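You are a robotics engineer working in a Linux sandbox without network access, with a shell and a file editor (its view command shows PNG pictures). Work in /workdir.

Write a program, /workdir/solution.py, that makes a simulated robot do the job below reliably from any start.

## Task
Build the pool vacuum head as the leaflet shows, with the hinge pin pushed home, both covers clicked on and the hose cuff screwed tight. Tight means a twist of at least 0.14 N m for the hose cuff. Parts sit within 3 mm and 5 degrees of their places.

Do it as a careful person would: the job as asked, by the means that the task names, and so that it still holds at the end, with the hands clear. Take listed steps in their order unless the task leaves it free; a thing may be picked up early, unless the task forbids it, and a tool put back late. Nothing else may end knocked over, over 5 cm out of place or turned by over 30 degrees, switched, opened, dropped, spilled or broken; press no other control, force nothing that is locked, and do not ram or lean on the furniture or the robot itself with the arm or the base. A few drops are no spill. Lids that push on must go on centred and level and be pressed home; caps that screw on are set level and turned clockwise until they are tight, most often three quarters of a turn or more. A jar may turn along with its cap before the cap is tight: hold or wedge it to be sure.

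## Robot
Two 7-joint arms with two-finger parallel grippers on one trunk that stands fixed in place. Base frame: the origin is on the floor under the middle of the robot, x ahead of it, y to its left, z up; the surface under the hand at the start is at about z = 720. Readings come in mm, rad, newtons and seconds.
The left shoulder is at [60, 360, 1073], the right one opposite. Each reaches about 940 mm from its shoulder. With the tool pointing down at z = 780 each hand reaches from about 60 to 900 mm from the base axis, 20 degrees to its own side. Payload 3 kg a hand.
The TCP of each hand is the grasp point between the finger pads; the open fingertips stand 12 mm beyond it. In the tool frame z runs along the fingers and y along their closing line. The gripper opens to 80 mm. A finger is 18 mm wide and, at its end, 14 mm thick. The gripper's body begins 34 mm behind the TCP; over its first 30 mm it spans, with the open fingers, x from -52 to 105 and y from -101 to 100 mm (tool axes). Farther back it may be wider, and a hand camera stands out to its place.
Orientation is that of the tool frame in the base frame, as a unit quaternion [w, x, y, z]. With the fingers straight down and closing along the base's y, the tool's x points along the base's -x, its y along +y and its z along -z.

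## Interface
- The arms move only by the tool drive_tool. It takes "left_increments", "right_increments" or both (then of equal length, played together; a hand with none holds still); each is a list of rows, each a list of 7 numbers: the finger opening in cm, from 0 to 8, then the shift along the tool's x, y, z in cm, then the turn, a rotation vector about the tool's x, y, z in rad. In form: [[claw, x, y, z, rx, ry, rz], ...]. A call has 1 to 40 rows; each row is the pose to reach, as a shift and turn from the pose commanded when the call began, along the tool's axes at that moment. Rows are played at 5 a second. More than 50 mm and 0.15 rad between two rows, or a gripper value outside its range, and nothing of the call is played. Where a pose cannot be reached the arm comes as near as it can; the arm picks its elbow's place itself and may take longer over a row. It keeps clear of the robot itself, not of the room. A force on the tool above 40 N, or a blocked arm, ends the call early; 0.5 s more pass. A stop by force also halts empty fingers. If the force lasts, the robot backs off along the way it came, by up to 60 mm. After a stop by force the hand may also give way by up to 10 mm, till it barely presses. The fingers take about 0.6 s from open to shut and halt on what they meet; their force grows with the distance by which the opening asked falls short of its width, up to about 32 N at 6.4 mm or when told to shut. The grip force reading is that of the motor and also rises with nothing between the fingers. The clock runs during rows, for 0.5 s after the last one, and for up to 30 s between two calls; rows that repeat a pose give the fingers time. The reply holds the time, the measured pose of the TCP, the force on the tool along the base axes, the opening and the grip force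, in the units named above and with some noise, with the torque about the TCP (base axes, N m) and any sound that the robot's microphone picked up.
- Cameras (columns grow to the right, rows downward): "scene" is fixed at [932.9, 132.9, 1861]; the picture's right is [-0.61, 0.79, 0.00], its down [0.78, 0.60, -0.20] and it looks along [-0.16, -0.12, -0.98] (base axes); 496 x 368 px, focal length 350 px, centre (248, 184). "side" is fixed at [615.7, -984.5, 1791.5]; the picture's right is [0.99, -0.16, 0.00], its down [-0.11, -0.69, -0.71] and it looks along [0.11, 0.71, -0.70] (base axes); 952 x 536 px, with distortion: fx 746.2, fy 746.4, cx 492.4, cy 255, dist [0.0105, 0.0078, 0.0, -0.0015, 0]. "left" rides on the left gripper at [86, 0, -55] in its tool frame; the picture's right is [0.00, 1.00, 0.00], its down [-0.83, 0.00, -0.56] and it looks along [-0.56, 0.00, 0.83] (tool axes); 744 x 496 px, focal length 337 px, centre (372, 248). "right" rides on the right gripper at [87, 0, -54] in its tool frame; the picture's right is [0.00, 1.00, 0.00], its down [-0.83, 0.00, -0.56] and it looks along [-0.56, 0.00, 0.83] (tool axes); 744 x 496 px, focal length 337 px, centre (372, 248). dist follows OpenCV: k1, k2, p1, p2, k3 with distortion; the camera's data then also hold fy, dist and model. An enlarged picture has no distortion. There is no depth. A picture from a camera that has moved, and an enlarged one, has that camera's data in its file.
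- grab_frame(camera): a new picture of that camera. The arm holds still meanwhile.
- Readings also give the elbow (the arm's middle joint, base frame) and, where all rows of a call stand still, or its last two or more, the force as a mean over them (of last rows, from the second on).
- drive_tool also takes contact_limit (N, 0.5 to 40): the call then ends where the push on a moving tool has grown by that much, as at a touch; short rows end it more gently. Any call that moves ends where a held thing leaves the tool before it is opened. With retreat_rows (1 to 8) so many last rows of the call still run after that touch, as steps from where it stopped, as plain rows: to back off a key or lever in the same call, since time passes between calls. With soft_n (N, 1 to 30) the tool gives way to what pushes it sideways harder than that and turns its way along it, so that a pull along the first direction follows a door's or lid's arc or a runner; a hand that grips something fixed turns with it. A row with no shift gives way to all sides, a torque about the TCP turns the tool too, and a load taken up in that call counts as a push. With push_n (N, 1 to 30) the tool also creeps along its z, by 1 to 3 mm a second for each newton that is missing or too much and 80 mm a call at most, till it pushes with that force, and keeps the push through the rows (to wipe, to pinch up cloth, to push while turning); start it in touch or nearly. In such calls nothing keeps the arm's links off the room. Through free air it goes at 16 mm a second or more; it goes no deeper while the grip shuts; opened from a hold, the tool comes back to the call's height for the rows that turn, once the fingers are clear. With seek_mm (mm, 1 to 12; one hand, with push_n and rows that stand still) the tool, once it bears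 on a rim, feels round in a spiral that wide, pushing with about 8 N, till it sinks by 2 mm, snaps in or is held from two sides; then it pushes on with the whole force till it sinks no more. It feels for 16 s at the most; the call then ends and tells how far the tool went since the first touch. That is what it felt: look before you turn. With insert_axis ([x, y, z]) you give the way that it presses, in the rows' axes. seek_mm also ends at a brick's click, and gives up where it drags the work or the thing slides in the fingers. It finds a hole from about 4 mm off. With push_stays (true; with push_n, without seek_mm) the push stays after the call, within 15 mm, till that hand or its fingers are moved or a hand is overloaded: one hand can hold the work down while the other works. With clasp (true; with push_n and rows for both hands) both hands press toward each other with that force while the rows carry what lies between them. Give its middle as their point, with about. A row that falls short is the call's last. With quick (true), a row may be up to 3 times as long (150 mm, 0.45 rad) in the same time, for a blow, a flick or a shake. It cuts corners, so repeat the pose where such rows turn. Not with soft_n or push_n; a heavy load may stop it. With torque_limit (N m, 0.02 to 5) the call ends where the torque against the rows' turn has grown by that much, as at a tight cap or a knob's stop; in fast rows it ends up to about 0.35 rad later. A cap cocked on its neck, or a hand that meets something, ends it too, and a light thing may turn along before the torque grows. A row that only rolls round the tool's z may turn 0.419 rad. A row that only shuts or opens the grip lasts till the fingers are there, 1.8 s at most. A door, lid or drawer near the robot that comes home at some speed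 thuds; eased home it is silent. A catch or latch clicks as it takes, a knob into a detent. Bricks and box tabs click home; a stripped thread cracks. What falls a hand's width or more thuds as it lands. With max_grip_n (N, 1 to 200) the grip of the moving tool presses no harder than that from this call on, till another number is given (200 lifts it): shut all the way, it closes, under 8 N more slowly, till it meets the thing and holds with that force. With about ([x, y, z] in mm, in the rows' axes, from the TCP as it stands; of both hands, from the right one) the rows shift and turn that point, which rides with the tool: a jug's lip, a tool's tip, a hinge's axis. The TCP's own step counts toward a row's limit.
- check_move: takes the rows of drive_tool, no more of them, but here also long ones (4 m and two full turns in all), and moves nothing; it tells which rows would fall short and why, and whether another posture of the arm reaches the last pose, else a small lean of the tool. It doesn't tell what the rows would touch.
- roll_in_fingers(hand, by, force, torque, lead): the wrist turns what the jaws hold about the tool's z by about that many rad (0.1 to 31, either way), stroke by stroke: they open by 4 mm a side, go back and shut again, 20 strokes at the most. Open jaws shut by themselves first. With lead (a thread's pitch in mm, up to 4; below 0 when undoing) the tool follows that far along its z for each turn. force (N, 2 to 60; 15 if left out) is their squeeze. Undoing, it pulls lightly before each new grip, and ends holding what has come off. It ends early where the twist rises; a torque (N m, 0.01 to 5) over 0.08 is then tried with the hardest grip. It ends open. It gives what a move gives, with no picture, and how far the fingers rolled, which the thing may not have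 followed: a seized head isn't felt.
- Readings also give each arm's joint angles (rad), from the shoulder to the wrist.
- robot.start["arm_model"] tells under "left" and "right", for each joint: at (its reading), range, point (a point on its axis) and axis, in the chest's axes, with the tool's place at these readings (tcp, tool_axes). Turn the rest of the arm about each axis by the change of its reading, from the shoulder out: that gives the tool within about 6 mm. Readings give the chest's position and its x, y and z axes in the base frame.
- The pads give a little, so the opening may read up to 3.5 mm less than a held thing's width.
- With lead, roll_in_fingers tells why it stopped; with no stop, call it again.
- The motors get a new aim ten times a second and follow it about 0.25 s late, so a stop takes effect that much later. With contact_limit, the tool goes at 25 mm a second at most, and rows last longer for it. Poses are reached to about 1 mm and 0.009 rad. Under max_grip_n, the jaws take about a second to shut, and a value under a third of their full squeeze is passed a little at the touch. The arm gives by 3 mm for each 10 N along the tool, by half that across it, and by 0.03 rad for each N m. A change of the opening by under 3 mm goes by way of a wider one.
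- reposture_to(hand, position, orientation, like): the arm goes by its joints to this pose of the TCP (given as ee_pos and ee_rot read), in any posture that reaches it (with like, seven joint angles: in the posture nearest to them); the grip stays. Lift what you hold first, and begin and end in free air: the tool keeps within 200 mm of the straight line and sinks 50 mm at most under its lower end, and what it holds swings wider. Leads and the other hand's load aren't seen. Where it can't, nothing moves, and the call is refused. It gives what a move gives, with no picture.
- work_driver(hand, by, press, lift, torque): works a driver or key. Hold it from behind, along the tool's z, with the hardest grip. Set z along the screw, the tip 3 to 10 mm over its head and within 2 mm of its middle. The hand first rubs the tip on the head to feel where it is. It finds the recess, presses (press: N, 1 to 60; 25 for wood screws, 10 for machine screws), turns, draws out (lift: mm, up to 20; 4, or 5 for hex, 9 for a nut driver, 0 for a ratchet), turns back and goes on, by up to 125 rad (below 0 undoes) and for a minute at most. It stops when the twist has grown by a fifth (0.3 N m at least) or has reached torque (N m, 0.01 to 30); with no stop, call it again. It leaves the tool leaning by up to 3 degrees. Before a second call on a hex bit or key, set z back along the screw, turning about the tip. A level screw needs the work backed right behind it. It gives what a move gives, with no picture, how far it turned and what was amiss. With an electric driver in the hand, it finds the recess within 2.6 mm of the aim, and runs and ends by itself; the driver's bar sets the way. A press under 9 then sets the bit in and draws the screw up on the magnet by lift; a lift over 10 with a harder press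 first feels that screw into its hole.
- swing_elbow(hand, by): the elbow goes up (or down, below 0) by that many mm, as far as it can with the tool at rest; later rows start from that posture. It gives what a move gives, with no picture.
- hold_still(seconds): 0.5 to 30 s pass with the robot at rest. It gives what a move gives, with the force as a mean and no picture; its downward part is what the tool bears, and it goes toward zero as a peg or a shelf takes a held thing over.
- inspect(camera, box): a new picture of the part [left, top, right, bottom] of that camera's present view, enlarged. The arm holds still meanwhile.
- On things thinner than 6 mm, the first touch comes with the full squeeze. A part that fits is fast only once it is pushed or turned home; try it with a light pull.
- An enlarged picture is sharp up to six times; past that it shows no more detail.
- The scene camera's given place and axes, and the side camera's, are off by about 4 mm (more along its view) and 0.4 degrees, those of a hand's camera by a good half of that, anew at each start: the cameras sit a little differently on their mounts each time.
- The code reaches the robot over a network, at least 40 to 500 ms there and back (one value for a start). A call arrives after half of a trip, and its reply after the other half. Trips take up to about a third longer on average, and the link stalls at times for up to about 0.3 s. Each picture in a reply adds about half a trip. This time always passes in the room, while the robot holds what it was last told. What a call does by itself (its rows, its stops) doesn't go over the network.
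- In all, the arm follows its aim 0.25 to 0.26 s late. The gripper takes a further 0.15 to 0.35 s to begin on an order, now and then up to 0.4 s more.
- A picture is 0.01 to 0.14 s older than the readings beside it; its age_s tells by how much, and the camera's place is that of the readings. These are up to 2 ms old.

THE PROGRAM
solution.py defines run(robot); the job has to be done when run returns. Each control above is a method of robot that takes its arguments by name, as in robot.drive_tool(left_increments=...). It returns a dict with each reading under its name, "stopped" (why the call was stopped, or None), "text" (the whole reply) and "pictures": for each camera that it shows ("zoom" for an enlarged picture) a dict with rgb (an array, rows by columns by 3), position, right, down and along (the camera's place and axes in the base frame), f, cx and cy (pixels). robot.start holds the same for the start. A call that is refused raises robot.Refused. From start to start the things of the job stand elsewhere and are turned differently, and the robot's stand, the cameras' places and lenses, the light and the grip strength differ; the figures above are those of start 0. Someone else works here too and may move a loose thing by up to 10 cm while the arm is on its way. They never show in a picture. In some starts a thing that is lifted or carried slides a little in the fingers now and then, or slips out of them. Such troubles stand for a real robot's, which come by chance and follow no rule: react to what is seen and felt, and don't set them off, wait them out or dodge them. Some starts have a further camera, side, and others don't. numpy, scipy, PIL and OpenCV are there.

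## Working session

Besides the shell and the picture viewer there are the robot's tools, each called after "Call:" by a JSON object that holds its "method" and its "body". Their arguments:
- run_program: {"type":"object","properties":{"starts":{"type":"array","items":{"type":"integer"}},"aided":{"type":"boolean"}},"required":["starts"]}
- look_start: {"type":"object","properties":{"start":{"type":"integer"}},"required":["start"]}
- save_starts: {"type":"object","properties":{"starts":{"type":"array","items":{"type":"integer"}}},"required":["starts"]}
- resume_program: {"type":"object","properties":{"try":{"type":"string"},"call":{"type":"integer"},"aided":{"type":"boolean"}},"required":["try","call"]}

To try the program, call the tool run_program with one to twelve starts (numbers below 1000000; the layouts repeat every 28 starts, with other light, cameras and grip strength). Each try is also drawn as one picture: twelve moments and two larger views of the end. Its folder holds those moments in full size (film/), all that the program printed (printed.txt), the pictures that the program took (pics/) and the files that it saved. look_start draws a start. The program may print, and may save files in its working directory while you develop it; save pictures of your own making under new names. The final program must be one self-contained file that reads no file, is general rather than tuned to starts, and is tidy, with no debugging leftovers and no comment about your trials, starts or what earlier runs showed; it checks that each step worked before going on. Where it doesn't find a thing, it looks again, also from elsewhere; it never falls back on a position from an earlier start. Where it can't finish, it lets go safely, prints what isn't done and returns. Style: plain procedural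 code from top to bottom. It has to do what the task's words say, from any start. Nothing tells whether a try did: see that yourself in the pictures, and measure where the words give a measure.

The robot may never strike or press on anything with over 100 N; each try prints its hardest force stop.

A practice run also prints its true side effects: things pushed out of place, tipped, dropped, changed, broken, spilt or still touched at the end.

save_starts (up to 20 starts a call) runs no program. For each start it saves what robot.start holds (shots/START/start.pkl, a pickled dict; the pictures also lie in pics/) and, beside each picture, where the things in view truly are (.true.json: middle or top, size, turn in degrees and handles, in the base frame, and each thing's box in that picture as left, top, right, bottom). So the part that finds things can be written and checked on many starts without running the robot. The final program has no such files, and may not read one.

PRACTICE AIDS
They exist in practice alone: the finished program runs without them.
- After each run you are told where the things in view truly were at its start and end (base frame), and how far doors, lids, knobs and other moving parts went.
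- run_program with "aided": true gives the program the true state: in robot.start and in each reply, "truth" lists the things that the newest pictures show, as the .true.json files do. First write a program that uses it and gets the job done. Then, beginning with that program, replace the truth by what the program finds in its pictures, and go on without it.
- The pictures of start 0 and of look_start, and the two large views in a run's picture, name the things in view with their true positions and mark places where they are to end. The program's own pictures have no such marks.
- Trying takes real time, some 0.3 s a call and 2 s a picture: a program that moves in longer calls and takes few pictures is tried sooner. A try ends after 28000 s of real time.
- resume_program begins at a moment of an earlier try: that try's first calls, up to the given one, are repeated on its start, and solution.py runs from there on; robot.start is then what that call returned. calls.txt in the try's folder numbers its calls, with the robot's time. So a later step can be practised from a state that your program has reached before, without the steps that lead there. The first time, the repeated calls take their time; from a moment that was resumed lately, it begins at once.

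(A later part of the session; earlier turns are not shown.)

```bash
cd /workdir; cat src/a_shapes.py src/b_see.py
```

```text
"""Builds the pool vacuum head as its leaflet shows.

Lengths are in mm and angles in degrees. A pose is a 4 x 4 matrix, in the base frame unless said otherwise.
Parts are found by their colour and outline, and measured by fitting their edges to the hand cameras' pictures.
"""
from bisect import insort
from contextlib import suppress
from functools import lru_cache
from itertools import product

import cv2
import numpy as np
from scipy.ndimage import gaussian_filter1d
from scipy.spatial import ConvexHull, KDTree
from scipy.spatial.transform import Rotation

X, Y, Z = np.eye(3)
LEVEL = np.eye(3)
DOWN = np.diag([-1.0, 1.0, -1.0])
SIDE = {'left': 1, 'right': -1}


# ---------------------------------------------------------------- Frames

def turn(axis, degrees=1):
    return Rotation.from_rotvec(np.asarray(axis, float) * np.radians(degrees)).as_matrix()


def frame(position=(0, 0, 0), rotation=LEVEL):
    pose = np.eye(4)
    pose[:3, :3], pose[:3, 3] = rotation, position
    return pose


def spin(axis, degrees):
    return frame(rotation=turn(axis, degrees))


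def raised(pose, height):
    return frame(height * Z) @ pose


def carry(pose, points):
    return np.asarray(points, float) @ pose[:3, :3].T + pose[:3, 3]


def inverse(pose):
    return frame(-pose[:3, :3].T @ pose[:3, 3], pose[:3, :3].T)


def unit(vectors):
    return vectors / (np.linalg.norm(vectors, axis=-1, keepdims=True) + 1e-12)


def offset(start, end):
    """The shift and the rotation vector that lead from one pose to another, along the axes of the first."""
    step = inverse(start) @ end
    return np.r_[step[:3, 3], Rotation.from_matrix(step[:3, :3]).as_rotvec(degrees=True)]


def nudged(pose, step):
    return pose @ frame(step[:3], turn(step[3:]))


def apart(start, end):
    """The distance and the angle between two poses."""
    return np.linalg.norm(offset(start, end).reshape(2, 3), axis=1)


# ---------------------------------------------------------------- Shapes: convex pieces, and points along their edges

def new_shape(spacing):
    return {'spacing': spacing, 'points': [], 'tangents': [], 'cones': [], 'hulls': []}


def add_line(shape, a, b):
    count = max(1, round(np.linalg.norm(b - a) / shape['spacing']))
    shape['points'] += list(a + np.outer((np.arange(count) + 0.5) / count, b - a))
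    shape['tangents'] += [unit(b - a)] * count


def add_loop(shape, corners):
    for a, b in zip(corners, np.roll(corners, 1, 0)):
        add_line(shape, a, b)


def spokes(axis, count):
    first = unit(np.cross(axis, Z if abs(axis[2]) < 0.9 else X))
    angles = np.arange(count) * 2 * np.pi / count
    return np.outer(np.cos(angles), first) + np.outer(np.sin(angles), np.cross(axis, first))


def add_ring(shape, centre, axis, radius):
    out = spokes(axis, max(8, round(2 * np.pi * radius / shape['spacing'])))
    shape['points'] += list(np.asarray(centre) + radius * out)
    shape['tangents'] += list(np.cross(axis, out))


def add_prism(shape, corners, sweep, edges=True):
    corners = np.asarray(corners, float)
    shape['hulls'].append(np.vstack([corners, corners + sweep]))
    if edges:
        add_loop(shape, corners)
        add_loop(shape, corners + sweep)
        for corner in corners:
            add_line(shape, corner, corner + sweep)


def rectangle(x0, x1, y0, y1, z):
    return np.array([[x0, y0, z], [x1, y0, z], [x1, y1, z], [x0, y1, z]], float)


def add_box(shape, x0, x1, y0, y1, z0, z1, edges=True):
    add_prism(shape, rectangle(x0, x1, y0, y1, z0), (z1 - z0) * Z, edges)


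def add_lathe(shape, origin, axis, profile):
    """A round piece; the profile lists (distance along the axis, radius)."""
    for along, radius in profile:
        add_ring(shape, origin + along * axis, axis, radius)
    for (t0, r0), (t1, r1) in zip(profile, profile[1:]):
        if t1 > t0:
            a, b, out = origin + t0 * axis, origin + t1 * axis, spokes(axis, 16)
            shape['cones'].append((a, b, r0, r1))
            shape['hulls'].append(np.vstack([a + r0 * out, b + r1 * out]))


def add_sheet(shape, half_x, half_y, corner, z0, z1, windows):
    """A flat piece with round corners and a grid of windows (x0, x1, y0, y1)."""
    quarter = [(half_x - corner + corner * np.cos(a), half_y - corner + corner * np.sin(a))
               for a in np.linspace(0, np.pi / 2, 5)]
    half = quarter + [(-x, y) for x, y in quarter[::-1]]
    rim = half + [(-x, -y) for x, y in half]
    for z in (z0, z1):
        add_loop(shape, np.array([(x, y, z) for x, y in rim]))
        for window in windows:
            add_loop(shape, rectangle(*window, z))
    xs = [-half_x, *sorted({x for window in windows for x in window[:2]}), half_x]
    ys = [-half_y, *sorted({y for window in windows for y in window[2:]}), half_y]
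    for y0, y1 in zip(ys[::2], ys[1::2]):
        corners = [(x, y) for x, y in rim if y0 - 0.01 < y < y1 + 0.01]
        corners += [(x, y) for x in (-half_x, half_x) for y in (y0, y1) if abs(y) < half_y]
        add_prism(shape, [(x, y, z0) for x, y in corners], (z1 - z0) * Z, False)
    for (y0, y1), (x0, x1) in product(zip(ys[1::2], ys[2::2]), zip(xs[::2], xs[1::2])):
        add_box(shape, x0, x1, y0, y1, z0, z1, False)


def finish(shape):
    """Adds the pieces' bounding planes, their corners and a skin of points on their faces."""
    chance = np.random.default_rng(0)
    hulls = [ConvexHull(corners) for corners in shape['hulls']]
    triangles = np.vstack([hull.points[hull.simplices] for hull in hulls])
    areas = np.linalg.norm(np.cross(triangles[:, 1] - triangles[:, 0], triangles[:, 2] - triangles[:, 0]), axis=1) / 2
    chosen = triangles[chance.choice(len(areas), int(areas.sum() / (2 * shape['spacing']) ** 2), p=areas / areas.sum())]
    shape['skin'] = np.einsum('nk,nkj->nj', chance.dirichlet((1, 1, 1), len(chosen)), chosen)
    shape['planes'] = [np.unique(hull.equations.round(4), axis=0) for hull in hulls]
    shape['points'], shape['tangents'] = np.array(shape['points']), np.array(shape['tangents'])
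    shape['corners'] = np.vstack(shape['hulls'])
    shape['middle'] = (shape['corners'].min(0) + shape['corners'].max(0)) / 2
    shape['radius'] = np.linalg.norm(shape['corners'] - shape['middle'], axis=1).max()
    return shape


def plate_shape():
    """The origin is on the table under the middle; x runs from the port to the handle's rest."""
    shape, top = new_shape(3), 14.1
    slots = list(product((-55, 55), (-100, 100)))
    add_sheet(shape, 90, 150, 14, 9.3, top, [(x - 23.6, x + 23.6, y - 11.3, y + 11.3) for x, y in slots])
    prong = [(4.6, top), (17.75, top), (12, 31.9), (6.25, 31.9), (4.6, 28.8)]
    for (x, y), side in product(slots, (-1, 1)):
        add_box(shape, x - 4.6, x + 4.6, y + side * 11.3, y + side * 18, top, 18.5)
        for end in (-1, 1):
            add_prism(shape, [(x + end * along, y + side * 11.3, z) for along, z in prong], side * 6.7 * Y)
    for y in (-131, -69, 69, 131):
        for side in (-1, 1):
            add_box(shape, -31.7, 31.7, y + side * 11, y + side * 13.65, top, 19.9, False)
            add_box(shape, side * 29, side * 31.7, y - 13.65, y + 13.65, top, 19.9, False)
        for z, (half_x, half_y) in product((top, 19.9), ((29, 11), (31.7, 13.65))):
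            add_loop(shape, rectangle(-half_x, half_x, y - half_y, y + half_y, z))
    for peg in ((-60, -67, 0), (60, -133, 0), (60, 67, 0), (-60, 133, 0)):
        add_lathe(shape, peg, Z, [(top, 6.45), (32.1, 6.45), (32.1, 3.95), (41, 3.95), (44.9, 2.2)])
    add_lathe(shape, (-52, 0, 0), Z, [(top, 21), (29.7, 21), (29.7, 17.76), (41.2, 17.76), (41.2, 14.5)])
    add_lathe(shape, (0, 0, 46.2), Y, [(-18.5, 4.5), (-18.5, 12), (-11, 12)])
    add_lathe(shape, (0, 0, 46.2), Y, [(11, 12), (21.7, 12)])
    for side in (-1, 1):
        add_box(shape, -11.8, 11.8, side * 11, side * 18.5, top, 44, False)
        add_box(shape, 78.4, 87.7, side * 14.7, side * 19.3, top, 43.9)
    add_box(shape, -14.3, 11.7, -11, 11, top, 34.9)
    add_box(shape, -14.3, -12, -11, 11, 34.9, 41, False)
    add_box(shape, 78.4, 87.7, -14.7, 14.7, top, 32.3)
    return finish(shape)


def handle_shape():
    """The origin is the middle of the eye; x runs along the tube and y through the eye."""
    shape = new_shape(2)
    add_lathe(shape, (0, 0, 0), Y, [(-10, 6.2), (-10, 11), (10, 11), (10, 6.2)])
    add_box(shape, 7, 34, -10, 10, -6.5, 6.5)
    add_lathe(shape, (0, 0, 0), X, [(28, 9), (40, 13.5), (103, 13.5), (128, 13.5)])
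    return finish(shape)


def pin_shape():
    """The origin is where the head meets the shaft, which runs along y."""
    shape = new_shape(1.5)
    add_lathe(shape, (0, 0, 0), Y, [(-24, 9.2), (-22.3, 10.4), (0, 10.4), (0, 3.9), (32, 3.9), (35, 2.3)])
    return finish(shape)


def wheel_shape():
    shape = new_shape(2)
    half = [(8, 22), (10, 20), (10, 16), (10, 4), (19, 4)]
    add_lathe(shape, (0, 0, 0), Y, [(-along, radius) for along, radius in half[::-1]] + half)
    return finish(shape)


def weight_shape():
    shape = new_shape(2)
    add_box(shape, -27.8, 27.8, -9.8, 9.8, -7.8, 7.8)
    return finish(shape)


def cover_shape():
    """The origin is the middle of the underside."""
    shape = new_shape(3)
    add_sheet(shape, 86, 46, 9.5, 0, 4, [(x - 22.5, x + 22.5, -11.6, 11.6) for x in (-55, 55)])
    for end in (-1, 1):
        add_ring(shape, (end * 60, -end * 33, 4), Z, 4.7)
    add_box(shape, -21.5, 21.5, -7, 7, 4, 21)
    return finish(shape)


def cuff_shape():
    """The origin is the middle of the nut's mouth."""
    shape = new_shape(2)
    add_lathe(shape, (0, 0, 0), Z, [(0, 23), (17.5, 23), (17.5, 19), (45, 19.3), (56, 19), (56, 15.45)])
    return finish(shape)


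def rest_shape():
    """The length of the wooden rest that lies under one wheel."""
    shape = new_shape(1.5)
    add_box(shape, -26, 26, -30, 30, 0, 10)
    return finish(shape)


@lru_cache
def hand_shape(gap):
    """The gripper in its tool frame: fingers, body, the box on its back, camera and wrist."""
    shape = new_shape(20)
    for side in (-1, 1):
        add_box(shape, -9, 9, side * gap / 2, side * (gap / 2 + 14), -10, 12)
        root = [(6, -8), (14, -4), (28, -27), (28, -40), (12, -40)]
        add_prism(shape, [(-10.5, side * (gap / 2 + out), z) for out, z in root], 21 * X)
    add_box(shape, -24, 24, -101, 101, -105, -35)
    add_box(shape, -53, -24, -19, 19, -105, -48)
    add_prism(shape, [(24, -15, -90), (96, -15, -45), (107, -15, -67), (24, -15, -110)], 30 * Y)
    add_box(shape, -50, 50, -90, 90, -240, -105)
    return finish(shape)


SHAPES = {'plate': plate_shape(), 'handle': handle_shape(), 'pin': pin_shape(), 'wheel': wheel_shape(),
          'weight': weight_shape(), 'cover': cover_shape(), 'cuff': cuff_shape(), 'rest': rest_shape()}


# ---------------------------------------------------------------- What the leaflet and the parts' shapes tell

def grips(point, width, depths, pitches, bearings=(LEVEL,), cost=0.0):
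    """Ways to hold a part: (cost, tool pose in the part's frame, width between the pads)."""
    return [(cost + k / 2, frame(point, bearing @ turn(Y, -pitch) @ DOWN) @ frame((0, 0, -depth)), width)
            for k, depth in enumerate(depths) for pitch in pitches for bearing in bearings]


def rolled(step, flip):
    return [turn(X, roll) @ turn(Z, flip) for roll in range(-90, 90, step)]


def symmetries(*turns):
    """The turns that leave a part looking the same, from (axis, number of steps round it)."""
    found = np.eye(4)[None]
    for axis, count in turns:
        found = np.array([spin(axis, 360 * k / count) @ twin for k in range(count) for twin in found])
    return found


# The seats on the plate, in the leaflet's order.
SEATS = {'handle': [(0, 0, 46.2)],
         'pin': [(0, -19, 46.2)],
         'wheel': [(55, 100, 22.6), (55, -100, 22.6), (-55, 100, 22.6), (-55, -100, 22.6)],
         'weight': [(0, -131, 22), (0, -69, 22), (0, 69, 22), (0, 131, 22)],
         'cover': [(0, -100, 32.1), (0, 100, 32.1)],
         'cuff': [(-52, 0, 37.2)]}
# From its seat: where a part starts its way in, and where it is let go.
ENTRY = {'handle': 26 * Z, 'pin': -40 * Y, 'wheel': 33 * Z, 'weight': 9 * Z, 'cover': 16 * Z, 'cuff': 8 * Z}
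RELEASE = {'handle': 0 * Z, 'pin': 0 * Y, 'wheel': 5.5 * Z, 'weight': 2.5 * Z, 'cover': 0 * Z, 'cuff': 0 * Z}
# Going in: how far past that place the hand aims, the force that stops it, and how far short the seat holds the part.
PRESS = {'handle': (1, 4, 2), 'pin': (1, 5, 22), 'wheel': (0, 4, 3), 'weight': (0, 4, 1.8), 'cover': (5, 10, 7),
         'cuff': (2, 4, 1.8)}
THREAD = 7   # how far the cuff sinks as it is screwed on
PRESSED = ('pin', 'cover')
TWINS = {'plate': symmetries(), 'handle': symmetries((X, 2)), 'pin': symmetries((Y, 90)),
         'wheel': symmetries((Y, 45), (Z, 2)), 'weight': symmetries((X, 2), (Z, 2)), 'cover': symmetries((Z, 2)),
         'cuff': symmetries((Z, 24))}
AXES = {'pin': Y, 'wheel': Y, 'cuff': Z}
GRIPS = {
    'plate': grips((0, 1.6, 46.2), 40.4, (3,), range(-40, 41, 10), [LEVEL, turn(Z, 180)]),
    'pinned plate': grips((0, -10.6, 46.2), 64.8, (3, 7), range(-40, 41, 10), [LEVEL, turn(Z, 180)]),
    'handle': grips((57, 0, 0), 27, (4.5, 7), range(-20, 21, 10), rolled(6, 0))
    + grips((57, 0, 0), 27, (4.5, 7), range(-20, 21, 10), rolled(6, 180), cost=3),
    'pin': grips((0, -12, 0), 20.6, (5, 7, 9), (-10, 0, 10), [turn(Z, 90)])
    + grips((0, -12, 0), 20.6, (5, 7, 9), (-10, 0, 10), [turn(Z, -90)], cost=4),
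    'wheel': grips((0, 0, 0), 20, (19,), (0,)),
    'weight': grips((0, 0, 0), 20, (11,), range(-25, 26, 5))
    + grips((0, 0, 0), 56, (11, 5), range(-25, 26, 5), [turn(Z, 90)], cost=3),
    'cover': grips((0, 0, 20.5), 14, (0,), range(-25, 26, 5)),
    'cuff': grips((0, 0, 43), 38, (0,), range(-20, 21, 10))}
# Further ways to hold a part, good only for setting it aside.
SPARE_GRIPS = {
    'handle': [grip for along in (57, 100) for grip in
               grips((along, 0, 0), 27, (4.5, 8), range(-40, 41, 20), rolled(10, 0) + rolled(10, 180), cost=2)],
    'pin': [grip for along, width, cost in ((-12, 20.6, 2), (14, 8, 5), (28, 8, 5)) for grip in
            grips((0, along, 0), width, (5, 9), range(-90, 91, 15), [turn(Z, 90), turn(Z, -90)], cost)]
    + [grip for aside in (-5, 0, 5) for grip in grips((aside, 5.5, 0), 59, (5,), (0,), [LEVEL, turn(Z, 180)], 8)],
    'wheel': grips((0, 0, 0), 20, (24,), (0,)) + grips((0, 0, 0), 44, (0, 7), range(-80, 81, 10), [turn(Z, 90)], 3)
    + grips((0, 16, 0), 8, (8.5, 11), (-105, -90, -75), [turn(Z, 90)], 8),
    'weight': [grip for along in (-18, 0, 18) for width, roll in ((20, 0), (16, 90)) for grip in
               grips((along, 0, 0), width, (11, 14), range(-90, 90, 10), [turn(X, roll)])]
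    + grips((0, 0, 0), 56, (11, 5), range(-90, 90, 5), [turn(Z, 90)], cost=3),
    'cover': grips((-12, 0, 20.5), 14, (0,), range(-50, 51, 5), [LEVEL, turn(Z, 180)]),
    'cuff': [grip for height, width in ((43, 38), (30, 38), (9, 46)) for grip in
             grips((0, 0, height), width, (0, 6), range(-180, 180, 15), cost=2)]}
< truncated lines 332-415 >
...)
    for planes in shape['planes'][:pieces] if near.any() else ():
        rate = planes[:, :3] @ rays[near].T
        cut = (margin - planes[:, :3] @ eye - planes[:, 3])[:, None] / np.where(rate == 0, 1e-12, rate)
        way_in, way_out = np.where(rate < 0, cut, 0).max(0), np.where(rate >= 0, cut, 1).min(0)
        behind[near] |= np.maximum(way_in, 0) < np.minimum(way_out, 1)
    return behind


def in_sight(picture, points, others):
    """Which points lie in the picture with neither the gripper nor another thing before them."""
    pixels, eye = project(picture, points), picture['camera'][:3, 3]
    keep = ((pixels > 4) & (pixels < picture['size'] - 5)).all(1)
    keep[keep] = ~hidden(picture['gripper'], picture['tool'], eye, points[keep], 1.0, 4)
    for kind, pose in others:
        keep[keep] = ~hidden(SHAPES[kind], pose, eye, points[keep], 0.5)
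    return keep


def visible_edges(picture, kind, pose, others):
    """Points and tangents, in the part's frame, of the creases and outlines that the picture should show."""
    shape, eye = SHAPES[kind], carry(inverse(pose), picture['camera'][:3, 3])
    edges = {'spacing': shape['spacing'], 'points': [], 'tangents': []}
    for a, b, r0, r1 in shape['cones']:
        axis = unit(b - a)
        along = (eye - a) @ axis
        across = eye - a - along * axis
        cosine = (r0 + (r1 - r0) * along / np.linalg.norm(b - a)) / (np.linalg.norm(across) + 1e-9)
        for sign in (-1, 1) if abs(cosine) < 0.98 else ():
            out = cosine * unit(across) + sign * np.sqrt(1 - cosine ** 2) * np.cross(axis, unit(across))
            add_line(edges, a + r0 * out, b + r1 * out)
    points, tangents = (np.vstack([shape[key], *edges[key]]) for key in ('points', 'tangents'))
    keep = abs(np.sum(unit(points - eye) * tangents, 1)) < 0.95
    keep[keep] = in_sight(picture, carry(pose, points[keep]), others)
    keep[keep] = ~hidden(shape, np.eye(4), eye, points[keep], -0.12)
    return points[keep], tangents[keep]


def edge_motion(picture, pose, centre, points, tangents):
    """The edge points' pixels and normals, and how far each moves along its normal as the part or the camera moves.

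    The part moves along and about the axes of the centre frame; the camera along and about its own.
    """
    places, camera = carry(pose, points), picture['camera']
    pixels = project(picture, places)
    normals = unit(project(picture, carry(pose, points + 0.1 * tangents)) - pixels)[:, ::-1] * (1, -1)
    pull = np.stack([np.sum((project(picture, places + 0.01 * axis) - pixels) * normals, 1) * 100 for axis in LEVEL], 1)
    rates = [np.c_[pull @ about[:3, :3], np.radians(np.cross(places - about[:3, 3], pull)) @ about[:3, :3]]
             for about in (centre, camera)]
    return pixels, normals, rates[0], -rates[1]


def edge_strength(picture, kind, pixels, normals, offsets):
    """The contrast at these offsets along each normal, where the part's colour is close by."""
    pitch = offsets[1] - offsets[0]
    spots = (pixels[:, None] + offsets[:, None] * normals[:, None]).astype(np.float32)
    along = (normals[:, None, ::-1] * (1, -1)).astype(np.float32)
    profile = sum(cv2.remap(picture['colour'], spots + slide * along, None, cv2.INTER_LINEAR,
                            borderMode=cv2.BORDER_REPLICATE) for slide in range(-2, 3)) / 5
    rise = gaussian_filter1d(profile, 0.6 / pitch + 0.2, axis=1, order=1, mode='nearest') / pitch
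    allowed = cv2.dilate(picture['maybe'][kind].astype(np.uint8), np.ones((5, 5)))
    return np.linalg.norm(rise, axis=2) / (profile[..., 0] + 30) * cv2.remap(allowed, spots, None, cv2.INTER_NEAREST)


def crests(strength):
    """How clear an edge each local maximum of the contrast is, from 0 to 1."""
    top = (strength >= np.roll(strength, 1, 1)) & (strength > np.roll(strength, -1, 1))
    top[:, [0, -1]] = False
    return top * np.clip((strength - 0.01) / (strength + 0.03), 0, 1)


def nearest_edges(picture, kind, pixels, normals, reach):
    """For each model point: how far off along its normal the likeliest edge is, and how clear that is."""
    offsets = np.arange(-reach - 2, reach + 2.1, 0.5)
    strength = edge_strength(picture, kind, pixels, normals, offsets)
    clear = crests(strength)
    best = (clear * np.exp(-(offsets / reach) ** 2)).argmax(1).clip(1, len(offsets) - 2)
    rows = np.arange(len(best))
    left, top, right = (strength[rows, best + k] for k in (-1, 0, 1))
    fine = np.clip((right - left) / np.maximum(2 * top - left - right, 1e-9), -1, 1) / 4
    return offsets[best] + fine, clear[rows, best]


def centre_frame(kind, pose, axes):
    return frame(carry(pose, SHAPES[kind]['middle']), axes)


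def untwisted(kind, pose, like):
    """A round part's pose, turned about its own axis so that it is nearest to another."""
    if kind not in AXES:
        return pose
    old, new = like[:3, :3] @ AXES[kind], pose[:3, :3] @ AXES[kind]
    angle = np.degrees(np.arctan2(np.linalg.norm(np.cross(old, new)), old @ new))
    return frame(pose[:3, 3], turn(unit(np.cross(old, new)), angle) @ like[:3, :3])


def slide_to_edges(pictures, kind, pose, spread, others, axes):
    """Tries many poses within the spread, from coarse to fine, and keeps the one with the most edges under it."""
    chance = np.random.default_rng(0)
    for scale in (1, 0.4, 0.15):
        steps = np.vstack([np.zeros(6), chance.normal(size=(2000, 6))])
        merit = -0.004 * scale * np.sum(steps ** 2, 1)
        steps = steps * spread * scale
        centre = centre_frame(kind, pose, axes)
        for picture in pictures:
            points, tangents = visible_edges(picture, kind, pose, others)
            if len(points) > 10:
                some = chance.permutation(len(points))[:400]
                pixels, normals, rates, _ = edge_motion(picture, pose, centre, points[some], tangents[some])
                moves = steps @ rates.T
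                reach = int(np.clip(3 * moves.std(), 4, 60))
                clear = crests(edge_strength(picture, kind, pixels, normals, np.arange(-reach, reach + 1.0)))
                blur = max(0.8, reach / 16)
                clear = np.minimum(gaussian_filter1d(clear, blur, axis=1) * 2.5 * blur, 1)
                merit += clear[np.arange(len(some)), (moves.round().astype(int) + reach).clip(0, 2 * reach)].mean(1)
        pose = nudged(centre, steps[merit.argmax()]) @ inverse(centre) @ pose
    return pose


def fit_edges(pictures, kind, pose, spread, others, axes=LEVEL, mount_spread=(1e-4,) * 6):
    """Fits a part's pose, and if asked the camera's mount, to the pictures' edges. Also gives the share that match.

    The spread tells how far off the pose may be, along and about the given axes.
    """
    first = pose
    pose = slide_to_edges(pictures, kind, pose, np.array(spread), others, axes)
    stiffness = 1 / np.r_[spread, mount_spread] ** 2
    for reach in (4, 3, 2, 2):
        centre = centre_frame(kind, pose, axes)
        moved = np.r_[offset(centre_frame(kind, first, axes), pose @ inverse(first) @ centre_frame(kind, first, axes)),
                      np.zeros(6)]
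        rows = [np.zeros((0, 14))]
        for picture in pictures:
            points, tangents = visible_edges(picture, kind, pose, others)
            if len(points):
                pixels, normals, *rates = edge_motion(picture, pose, centre, points, tangents)
                grain = max(1, BEVEL * picture['f'] / np.linalg.norm(centre[:3, 3] - picture['camera'][:3, 3]))
                gaps, clear = nearest_edges(picture, kind, pixels, normals, round(reach * grain))
                rows.append(np.c_[np.column_stack([*rates, gaps]) / grain, clear])
        rows = np.vstack(rows)
        if len(rows) < 20:
            return first, 0.0
        rates, gaps, clear, step = rows[:, :12], rows[:, 12], rows[:, 13], np.zeros(12)
        for _ in range(6):
            trust = 0.3 * clear / (1 + (4 * (gaps - rates @ step) / reach) ** 2)
            step = np.linalg.solve((rates.T * trust) @ rates + np.diag(stiffness),
                                   (rates.T * trust) @ gaps - stiffness * moved)
        pose = nudged(centre, step[:6]) @ inverse(centre) @ pose
        for picture in pictures:
            picture['camera'] = nudged(picture['camera'], step[6:])
    return untwisted(kind, pose, first), np.mean((abs(gaps - rates @ step) < 1.0) & (clear > 0.15))


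def colour_share(picture, kind, pose, others):
    """The share of the part's visible surface that may have its colour in the picture."""
    points = carry(pose, SHAPES[kind]['skin'][:300])
    pixels = project(picture, points[in_sight(picture, points, others)]).round().astype(int)
    return picture['maybe'][kind][pixels[:, 1], pixels[:, 0]].mean() if len(pixels) > 10 else 0.0


def resting(kind, rotation, spot, floor):
    """The part's pose when it lies on a floor, turned like this, with its middle over the spot."""
    shape = SHAPES[kind]
    lowest = 0 if kind == 'plate' else (shape['corners'] @ rotation[2]).min()
    return frame([*(spot[:2] - rotation[:2] @ shape['middle']), floor - lowest], rotation)


def guess_poses(picture, kind, mask, floor):
    """Slides the outline of the part, lying level, over the patches of a mask. Gives (match, pose) where it fits."""
    shape, guesses = SHAPES[kind], []
    lying = [resting(kind, turn(Z, yaw), np.zeros(2), floor) for yaw in range(0, PERIODS[kind], 10)]
    middles = [carry(pose, shape['middle']) for pose in lying]
    mask = cv2.morphologyEx(mask.astype(np.uint8), cv2.MORPH_OPEN, np.ones((3, 3)))
    _, labels, boxes, seeds = cv2.connectedComponentsWithStats(cv2.dilate(mask, np.ones((5, 5))))
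    for label, ((x, y, wide, high, area), seed) in list(enumerate(zip(boxes, seeds)))[1:]:
        matches, pad = [], picture['size'].max()
        patch = np.pad((mask * (labels == label)).astype(np.float32), pad)
        for pose, middle in zip(lying, middles):
            drawn = outline(picture, shape, frame(on_level(picture, seed, middle[2]) - middle) @ pose)
            if not 0 < 0.4 * drawn.sum() < area:
                break
            rim = max(2, round(np.sqrt(drawn.sum()) / 8))
            grown = cv2.dilate(drawn, np.ones((2 * rim + 1,) * 2))
            left, top, w, h = cv2.boundingRect(grown)
            inside, around = (image[top:top + h, left:left + w].astype(np.float32) for image in (drawn, grown - drawn))
            left, top = pad + x + left - round(seed[0]), pad + y + top - round(seed[1])
            matches.append(cv2.matchTemplate(patch[top:top + high + h - 1, left:left + wide + w - 1],
                                             inside / inside.sum() - around / max(around.sum(), 1), cv2.TM_CCORR))
        matches = np.array(matches)
        for _ in range(6 if len(matches) else 0):
            k, row, column = np.unravel_index(matches.argmax(), matches.shape)
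            if matches[k, row, column] < 0.45:
                break
            spot = on_level(picture, np.array([x + column, y + row]), middles[k][2])
            guesses.append((matches[k, row, column], frame(spot - middles[k]) @ lying[k]))
            size = int(0.6 * shape['radius'] * picture['f'] / np.linalg.norm(spot - picture['camera'][:3, 3]))
            alike = [apart(lying[k], pose)[1] < 50 for pose in lying[:len(matches)]]
            matches[alike, max(0, row - size):row + size, max(0, column - size):column + size] = 0
    return guesses


def support(pictures, votes, points):
    """How well each set of points agrees with the pictures' votes, from -1 to 1."""
    total = 0
    for picture, vote in zip(pictures, votes):
        column, row = np.moveaxis(project(picture, points).round().astype(int).clip(0, picture['size'] - 1), -1, 0)
        total = total + vote[row, column].mean(-1)
    return total / len(pictures)


def likely_spots(pictures, votes, table, spacing):
    """The points over the table at which the pictures' votes meet, the likeliest first."""
    near, far = WORK_AREA[0] + 20, WORK_AREA[2] - 20
    grid = np.mgrid[near[0]:far[0]:6, near[1]:far[1]:6, table + 8:table + 70:8].reshape(3, -1).T
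    grid, spots = grid[headroom(grid, table) > 0], []
    scores = support(pictures, [cv2.GaussianBlur(vote, (0, 0), 4) for vote in votes], grid[:, None])
    scores -= (grid[:, 2] - table) / 500
    while len(spots) < 5 and scores.max() > 0.05:
        spots.append(grid[scores.argmax()])
        scores[np.linalg.norm(grid - spots[-1], axis=1) < spacing] = -1
    return spots


def twin_angles(kind, rotations, like):
    """The angle from each rotation to the nearest one in which the part looks as it does in another."""
    traces = np.einsum('...ij,kij->...k', rotations, like @ TWINS[kind][:, :3, :3])
    return np.degrees(np.arccos(np.clip((traces.max(-1) - 1) / 2, -1, 1)))


def hub_contrast(picture, middles, rotations):
    """For wheels in many poses: how much paler the hub is than the tyre, on the side that faces the camera."""
    axles, out = rotations[:, :, 1], spokes(Y, 12) @ rotations.transpose(0, 2, 1)
    faces = middles + 10 * axles * np.sign(np.sum((picture['camera'][:3, 3] - middles) * axles, 1, keepdims=True))
    hub, tyre = (support([picture], [picture['colour'][..., 0]], faces[:, None] + radius * out) for radius in (13, 19))
    return (hub - tyre) / (hub + tyre + 20)


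def tumbled_poses(pictures, votes, kind, spot, table):
    """Lets many random poses near a spot climb toward the pictures' votes. Gives the best that differ."""
    shape, chance, count = SHAPES[kind], np.random.default_rng(0), 300
    points = shape['skin'][:80] - shape['middle']
    middles, rotations = spot + chance.normal(size=(count, 3)) * 10, Rotation.random(count, chance).as_matrix()
    merits = np.full(count, -9.0)
    for size in np.geomspace(1, 0.08, 120):
        new_middles = middles + chance.normal(size=(count, 3)) * size * shape['radius'] / 4
        new_rotations = turn(chance.normal(size=(count, 3)), size * 20) @ rotations
        placed = points @ new_rotations.transpose(0, 2, 1) + new_middles[:, None]
        lowest = new_middles[:, 2] + (new_rotations[:, 2] @ (shape['corners'] - shape['middle']).T).min(1)
        merit = support(pictures, votes, placed) - np.maximum(table - lowest, 0) / 20
        if kind == 'cover':   # it falls flat, and would look much the same upside down
            merit -= new_rotations[:, 2, 2] < 0.3
        if kind == 'wheel':   # its outline is much the same from all sides
            merit += 2 * np.mean([hub_contrast(picture, new_middles, new_rotations) for picture in pictures], 0)
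        better = merit > merits
        middles[better], rotations[better], merits[better] = new_middles[better], new_rotations[better], merit[better]
    poses, best = [], merits.max()
    while len(poses) < 8 and merits.max() > max(0.1, best - 0.25):
        k = merits.argmax()
        poses.append(frame(middles[k] - rotations[k] @ shape['middle'], rotations[k]))
        merits[twin_angles(kind, rotations, rotations[k]) < 20] = -9
    return poses
```

```bash
cd /workdir; sed -n 325,333p src/a_shapes.py; sed -n 1,85p src/b_see.py; cat src/c_move.py
```

```text
    + grips((0, 16, 0), 8, (8.5, 11), (-105, -90, -75), [turn(Z, 90)], 8),
    'weight': [grip for along in (-18, 0, 18) for width, roll in ((20, 0), (16, 90)) for grip in
               grips((along, 0, 0), width, (11, 14), range(-90, 90, 10), [turn(X, roll)])]
    + grips((0, 0, 0), 56, (11, 5), range(-90, 90, 5), [turn(Z, 90)], cost=3),
    'cover': grips((-12, 0, 20.5), 14, (0,), range(-50, 51, 5), [LEVEL, turn(Z, 180)]),
    'cuff': [grip for height, width in ((43, 38), (30, 38), (9, 46)) for grip in
             grips((0, 0, height), width, (0, 6), range(-180, 180, 15), cost=2)]}
# The turn on the table after which a part looks the same.
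PERIODS = {'plate': 360, 'handle': 360, 'pin': 360, 'wheel': 180, 'weight': 180, 'cover': 180, 'cuff': 1}


# ---------------------------------------------------------------- Seeing

CONTRAST = np.array([[0.3, 0.5, 0.2], [0.8, 0, -0.8], [-0.5, 1, -0.5]], np.float32)
TONE = np.array([[1, 0, -1], [-0.5, 1, -0.5], [1 / 3, 1 / 3, 1 / 3]], np.float32)   # warm, green, bright
GREY = ('handle', 'wheel', 'weight', 'cuff')
WORK_AREA = rectangle(545, 1010, -520, 560, 0)
BEVEL = 0.6   # the parts' edges are rounded, so that even close by they show no more exactly than this


def headroom(points, table):
    """How far points are above the table, and above the leaflet and stock that stand behind the parts."""
    x, y, z = np.moveaxis(points, -1, 0)
    return z - table - 1.4 * np.maximum(x - np.where(abs(y - 50) < 290, 940, 1000), 0)


def tool_pose(reading, hand):
    return frame(reading[hand + '_ee_pos'], Rotation.from_quat(np.roll(reading[hand + '_ee_rot'], -1)).as_matrix())


def listed_camera(shot):
    return frame(shot['position'], Rotation.from_matrix(np.c_[shot['right'], shot['down'], shot['along']]).as_matrix())


def take_picture(job, hand):
    """A new picture: where it was taken from, and which pixels have which part's colour."""
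    shot = job['robot'].grab_frame(camera=hand)['pictures'][hand]
    rgb, tool = shot['rgb'].astype(np.float32), listed_camera(shot) @ inverse(job['listed mount'][hand])
    job['tool'][hand] = tool
    picture = {'hand': hand, 'tool': tool, 'camera': tool @ job['mount'][hand], 'f': shot['f'],
               'centre': np.array([shot['cx'], shot['cy']]) - 0.5, 'size': np.array(rgb.shape[1::-1]),
               'gripper': hand_shape(round(job['reading'][hand + '_finger_gap']) + 3),
               'colour': cv2.GaussianBlur(rgb @ CONTRAST.T, (0, 0), 0.7)}
    tone = np.log(cv2.GaussianBlur(rgb, (0, 0), 0.8) + 4) @ TONE.T
    pixels = np.stack(np.meshgrid(*map(np.arange, picture['size'])), -1)
    ground = on_level(picture, pixels, job['table'])
    picture['area'] = ((ground > WORK_AREA[0]) & (ground < WORK_AREA[2]))[..., :2].all(-1)
    picture['area'] &= cv2.dilate(outline(picture, picture['gripper'], tool, 4), np.ones((7, 7))) == 0
    picture['open area'] = picture['area'] & (headroom(ground, job['table']) > -10)
    if hand not in job['wood']:
        job['wood'][hand] = np.median(tone[picture['area']], axis=0)
    warm, green, bright = np.moveaxis(tone - job['wood'][hand], -1, 0)
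    wood = picture['area'] & (abs(warm) < 0.1) & (abs(green) < 0.1)
    bright = bright - (np.median(bright[wood]) if wood.mean() > 0.03 else 0)
    blue, yellow, red = warm < -0.95, (warm > 0.2) & (green > 0.14), (warm > -0.1) & (green < -0.17)
    plain = ~(blue | yellow | red)
    grey = plain & ((warm < -0.15) | (warm < -0.05) & (bright < -0.6))
    picture['sure'] = {'plate': blue, 'cover': yellow, 'pin': red, 'cuff': grey, 'wheel': grey & (bright < 0.5),
                       'weight': grey & (bright < 0.35), 'handle': grey & (bright > -0.4)}
    picture['maybe'] = {**dict.fromkeys(GREY, plain), 'plate': warm < -0.7, 'cover': yellow, 'pin': red}
    return picture


def project(picture, points):
    seen = (points - picture['camera'][:3, 3]) @ picture['camera'][:3, :3]
    return seen[..., :2] / np.maximum(seen[..., 2:], 1.0) * picture['f'] + picture['centre']


def on_level(picture, pixels, height):
    """Where the rays through these pixels meet a level plane."""
    slopes = (pixels - picture['centre']) / picture['f']
    rays = slopes @ picture['camera'][:3, :2].T + picture['camera'][:3, 2]
    eye = picture['camera'][:3, 3]
    return eye + rays * (height - eye[2]) / np.minimum(rays[..., 2:], -1e-3)


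def outline(picture, shape, pose, pieces=None):
    image = np.zeros(picture['size'][::-1], np.uint8)
    for corners in shape['hulls'][:pieces]:
        pixels = (project(picture, carry(pose, corners)) * 8).round().astype(np.int32)
        cv2.fillConvexPoly(image, cv2.convexHull(pixels), 1, shift=3)
    return image


def hidden(shape, pose, eye, points, margin, pieces=None):
    """Which points a shape, grown by the margin, hides from the eye."""
    back = inverse(pose)
    eye = carry(back, eye)
    rays = carry(back, points) - eye
    near = np.linalg.norm(np.cross(unit(rays), shape['middle'] - eye), axis=1) < shape['radius'] + 2
    behind = np.zeros(len(points), bool)
    for planes in shape['planes'][:pieces] if near.any() else ():
        rate = planes[:, :3] @ rays[near].T
        cut = (margin - planes[:, :3] @ eye - planes[:, 3])[:, None] / np.where(rate == 0, 1e-12, rate)


# ---------------------------------------------------------------- Moving

ROW_UNITS = np.array([0.1, 0.1, 0.1, *np.radians([1, 1, 1])])
CLEAR_HEIGHT = 75
GIVE = 0.3   # mm by which the arm yields to a newton along the tool


def from_shoulder(job, hand, points):
    return points - job['chest'] - (60, 360 * SIDE[hand], 0)


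def wrist_roll(job, hand, poses):
    """The tool's heading, and how far that is from the middle of the wrist's range."""
    way = from_shoulder(job, hand, poses[..., :3, 3])
    heading = np.degrees(np.arctan2(-poses[..., 1, 0] - poses[..., 0, 1], poses[..., 1, 1] - poses[..., 0, 0]))
    middle = np.degrees(np.arctan2(way[..., 1], way[..., 0])) - 45 * SIDE[hand]
    roll = (heading - middle + 180) % 360 - 180
    return middle + roll, roll


def strain(job, hand, poses):
    """How awkward each tool pose is for the arm; infinite where it is out of reach."""
    way = from_shoulder(job, hand, poses[..., :3, 3] - 207 * poses[..., :3, 2])
    outward = np.sum(unit(way[..., :2]) * poses[..., :2, 2], -1)
    along = np.sum(way * poses[..., :3, 2], -1)
    stretch = np.hypot(along, np.sqrt(np.maximum(np.sum(way ** 2, -1) - along ** 2, 0)) - 88)
    lean = np.degrees(np.arccos(np.clip(-poses[..., 2, 2], -1, 1)))
    roll = abs(wrist_roll(job, hand, poses)[1])
    cost = (lean / 20) ** 2 + (roll / 90) ** 2 + (np.maximum(stretch - 680, 0) / 15) ** 2
    return np.where((stretch > 708) | (lean > 55) | (outward > 0.68) | (roll > 150), np.inf, cost)


def glide(job, hand, start, end, step=40):
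    """The poses on a straight way from start to end, turning the way round that the wrist can."""
    ends = []
    for pose in (start, end):
        heading = wrist_roll(job, hand, pose)[0]
        lean = Rotation.from_matrix(pose[:3, :3] @ DOWN @ turn(Z, -heading)).as_rotvec(degrees=True)
        ends.append(np.r_[pose[:3, 3], lean, heading])
    change = ends[1] - ends[0]
    count = int(max(np.linalg.norm(change[:3]) / step, (np.linalg.norm(change[3:6]) + abs(change[6])) / 7)) + 1
    return [frame(at[:3], turn(at[3:6]) @ turn(Z, at[6]) @ DOWN) for at in np.linspace(*ends, count + 1)[1:]]


def rows_for(job, hand, poses):
    rows = [[job['gap'][hand] / 10, *(offset(job['aim'][hand], pose) * ROW_UNITS)] for pose in poses]
    return {hand + '_increments': np.round(rows, 5).tolist()}


def drive(job, hand, poses, **options):
    """Plays the poses, and keeps track of the pose that the arm aims at. Tells whether it got to the end."""
    for first in range(0, len(poses), 24):
        some = glide(job, hand, job['aim'][hand], poses[first], 48) + poses[first + 1:first + 24]
        job['reading'] = job['robot'].drive_tool(**rows_for(job, hand, some), **options)
        job['tool'][hand] = tool_pose(job['reading'], hand)
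        missed = offset(some[-1], job['tool'][hand])
        settled = first + 24 >= len(poses)
        stopped = job['reading']['stopped'] or 'out of reach' in job['reading']['text']
        trust = 1 if stopped or 'push_n' in options or np.linalg.norm(missed[:3]) > 2.5 and settled else 0.5
        job['aim'][hand] = nudged(some[-1], trust * missed)
        if 'push_n' in options:
            job['aim'][hand] = raised(job['aim'][hand], -GIVE * job['reading'][hand + '_force'][2])
        if stopped:
            return False
    return True


def move(job, hand, goal, step=40, **options):
    return drive(job, hand, glide(job, hand, job['aim'][hand], goal, step) + [goal] * 2, **options)


def lifted_clear(job, hand, pose):
    """The pose, raised till the hand and what it holds are above everything on the table."""
    held = [carry(thing['place'], SHAPES[thing['kind']]['corners']) for thing in things_on(job, hand)]
    points, table = carry(pose, np.vstack([hand_shape(80)['corners'], *held])), job['table']
    return raised(pose, max(0, table + CLEAR_HEIGHT - points[:, 2].min(), 5 - headroom(points, table).min()))


def way_over(job, hand, stops):
    """The poses that lead up from the first stop, over everything on the table, and down to the last."""
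    line = stops[:1] + [pose for a, b in zip(stops, stops[1:]) for pose in glide(job, hand, a, b, 35)]
    corners = [stops[0], *(lifted_clear(job, hand, pose) for pose in line), stops[-1]]
    return [pose for a, b in zip(corners, corners[1:]) if apart(a, b).max() > 0.01
            for pose in glide(job, hand, a, b, 45)]


def travel(job, hand, *stops):
    return drive(job, hand, way_over(job, hand, [job['aim'][hand], *stops]) + [stops[-1]] * 2)


def park(job, hand):
    """Takes the hand to its own side: back beside the trunk, or over the table if it holds something."""
    rest = frame((620 if things_on(job, hand) else 450, 420 * SIDE[hand], job['table'] + 280), DOWN)
    if apart(job['aim'][hand], rest).max() > 20:
        travel(job, hand, rest)


def unwind(job, hand):
    """Returns an arm whose elbow has drifted aside to the posture that it started in, where the robot allows."""
    robot = job['robot']
    if abs(job['reading'][hand + '_joint angles'][2]) > 0.7 and not things_on(job, hand):
        park(job, hand)
        with suppress(robot.Refused):
            job['reading'] = robot.reposture_to(hand=hand, position=list(job['reading'][hand + '_ee_pos']),
                                                orientation=list(job['reading'][hand + '_ee_rot']),
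                                                like=job['posture'][hand])
            job['aim'][hand] = job['tool'][hand] = tool_pose(job['reading'], hand)


def make_room(job, hand):
    """Gets one arm ready for work, and the other out of its way."""
    park(job, 'left' if hand == 'right' else 'right')
    unwind(job, hand)


def set_fingers(job, hand, gap):
    """Opens or shuts the fingers, and gives the gap that they come to."""
    job['gap'][hand] = min(gap, 80)
    drive(job, hand, [job['aim'][hand]] * 4)
    return job['reading'][hand + '_finger_gap']


def view_of(job, hand, target, distance, heading=0, pitch=0):
    """The tool pose from which the camera sees the target, a little above the picture's middle."""
    rotation, mount = turn(Z, heading) @ turn(Y, -pitch) @ DOWN, job['mount'][hand]
    return frame(target - rotation @ carry(mount, distance * unit(np.array([0, -0.15, 1]))), rotation)


def look_round(job, target, distance):
    """Close pictures of a spot from up to three sides, by the hand on its side."""
    hand, pictures = 'left' if target[1] > 0 else 'right', []
    make_room(job, hand)
    for heading in (-70, 0, 70):
        views = [lifted_clear(job, hand, view_of(job, hand, target, distance + extra, heading - 30 * SIDE[hand], pitch))
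                 for pitch, extra in ((0, 0), (20, 70))]
        views = [view for view in views if strain(job, hand, view) < np.inf]
        if views:
            travel(job, hand, views[0])
            pictures.append(take_picture(job, hand))
    return pictures
```

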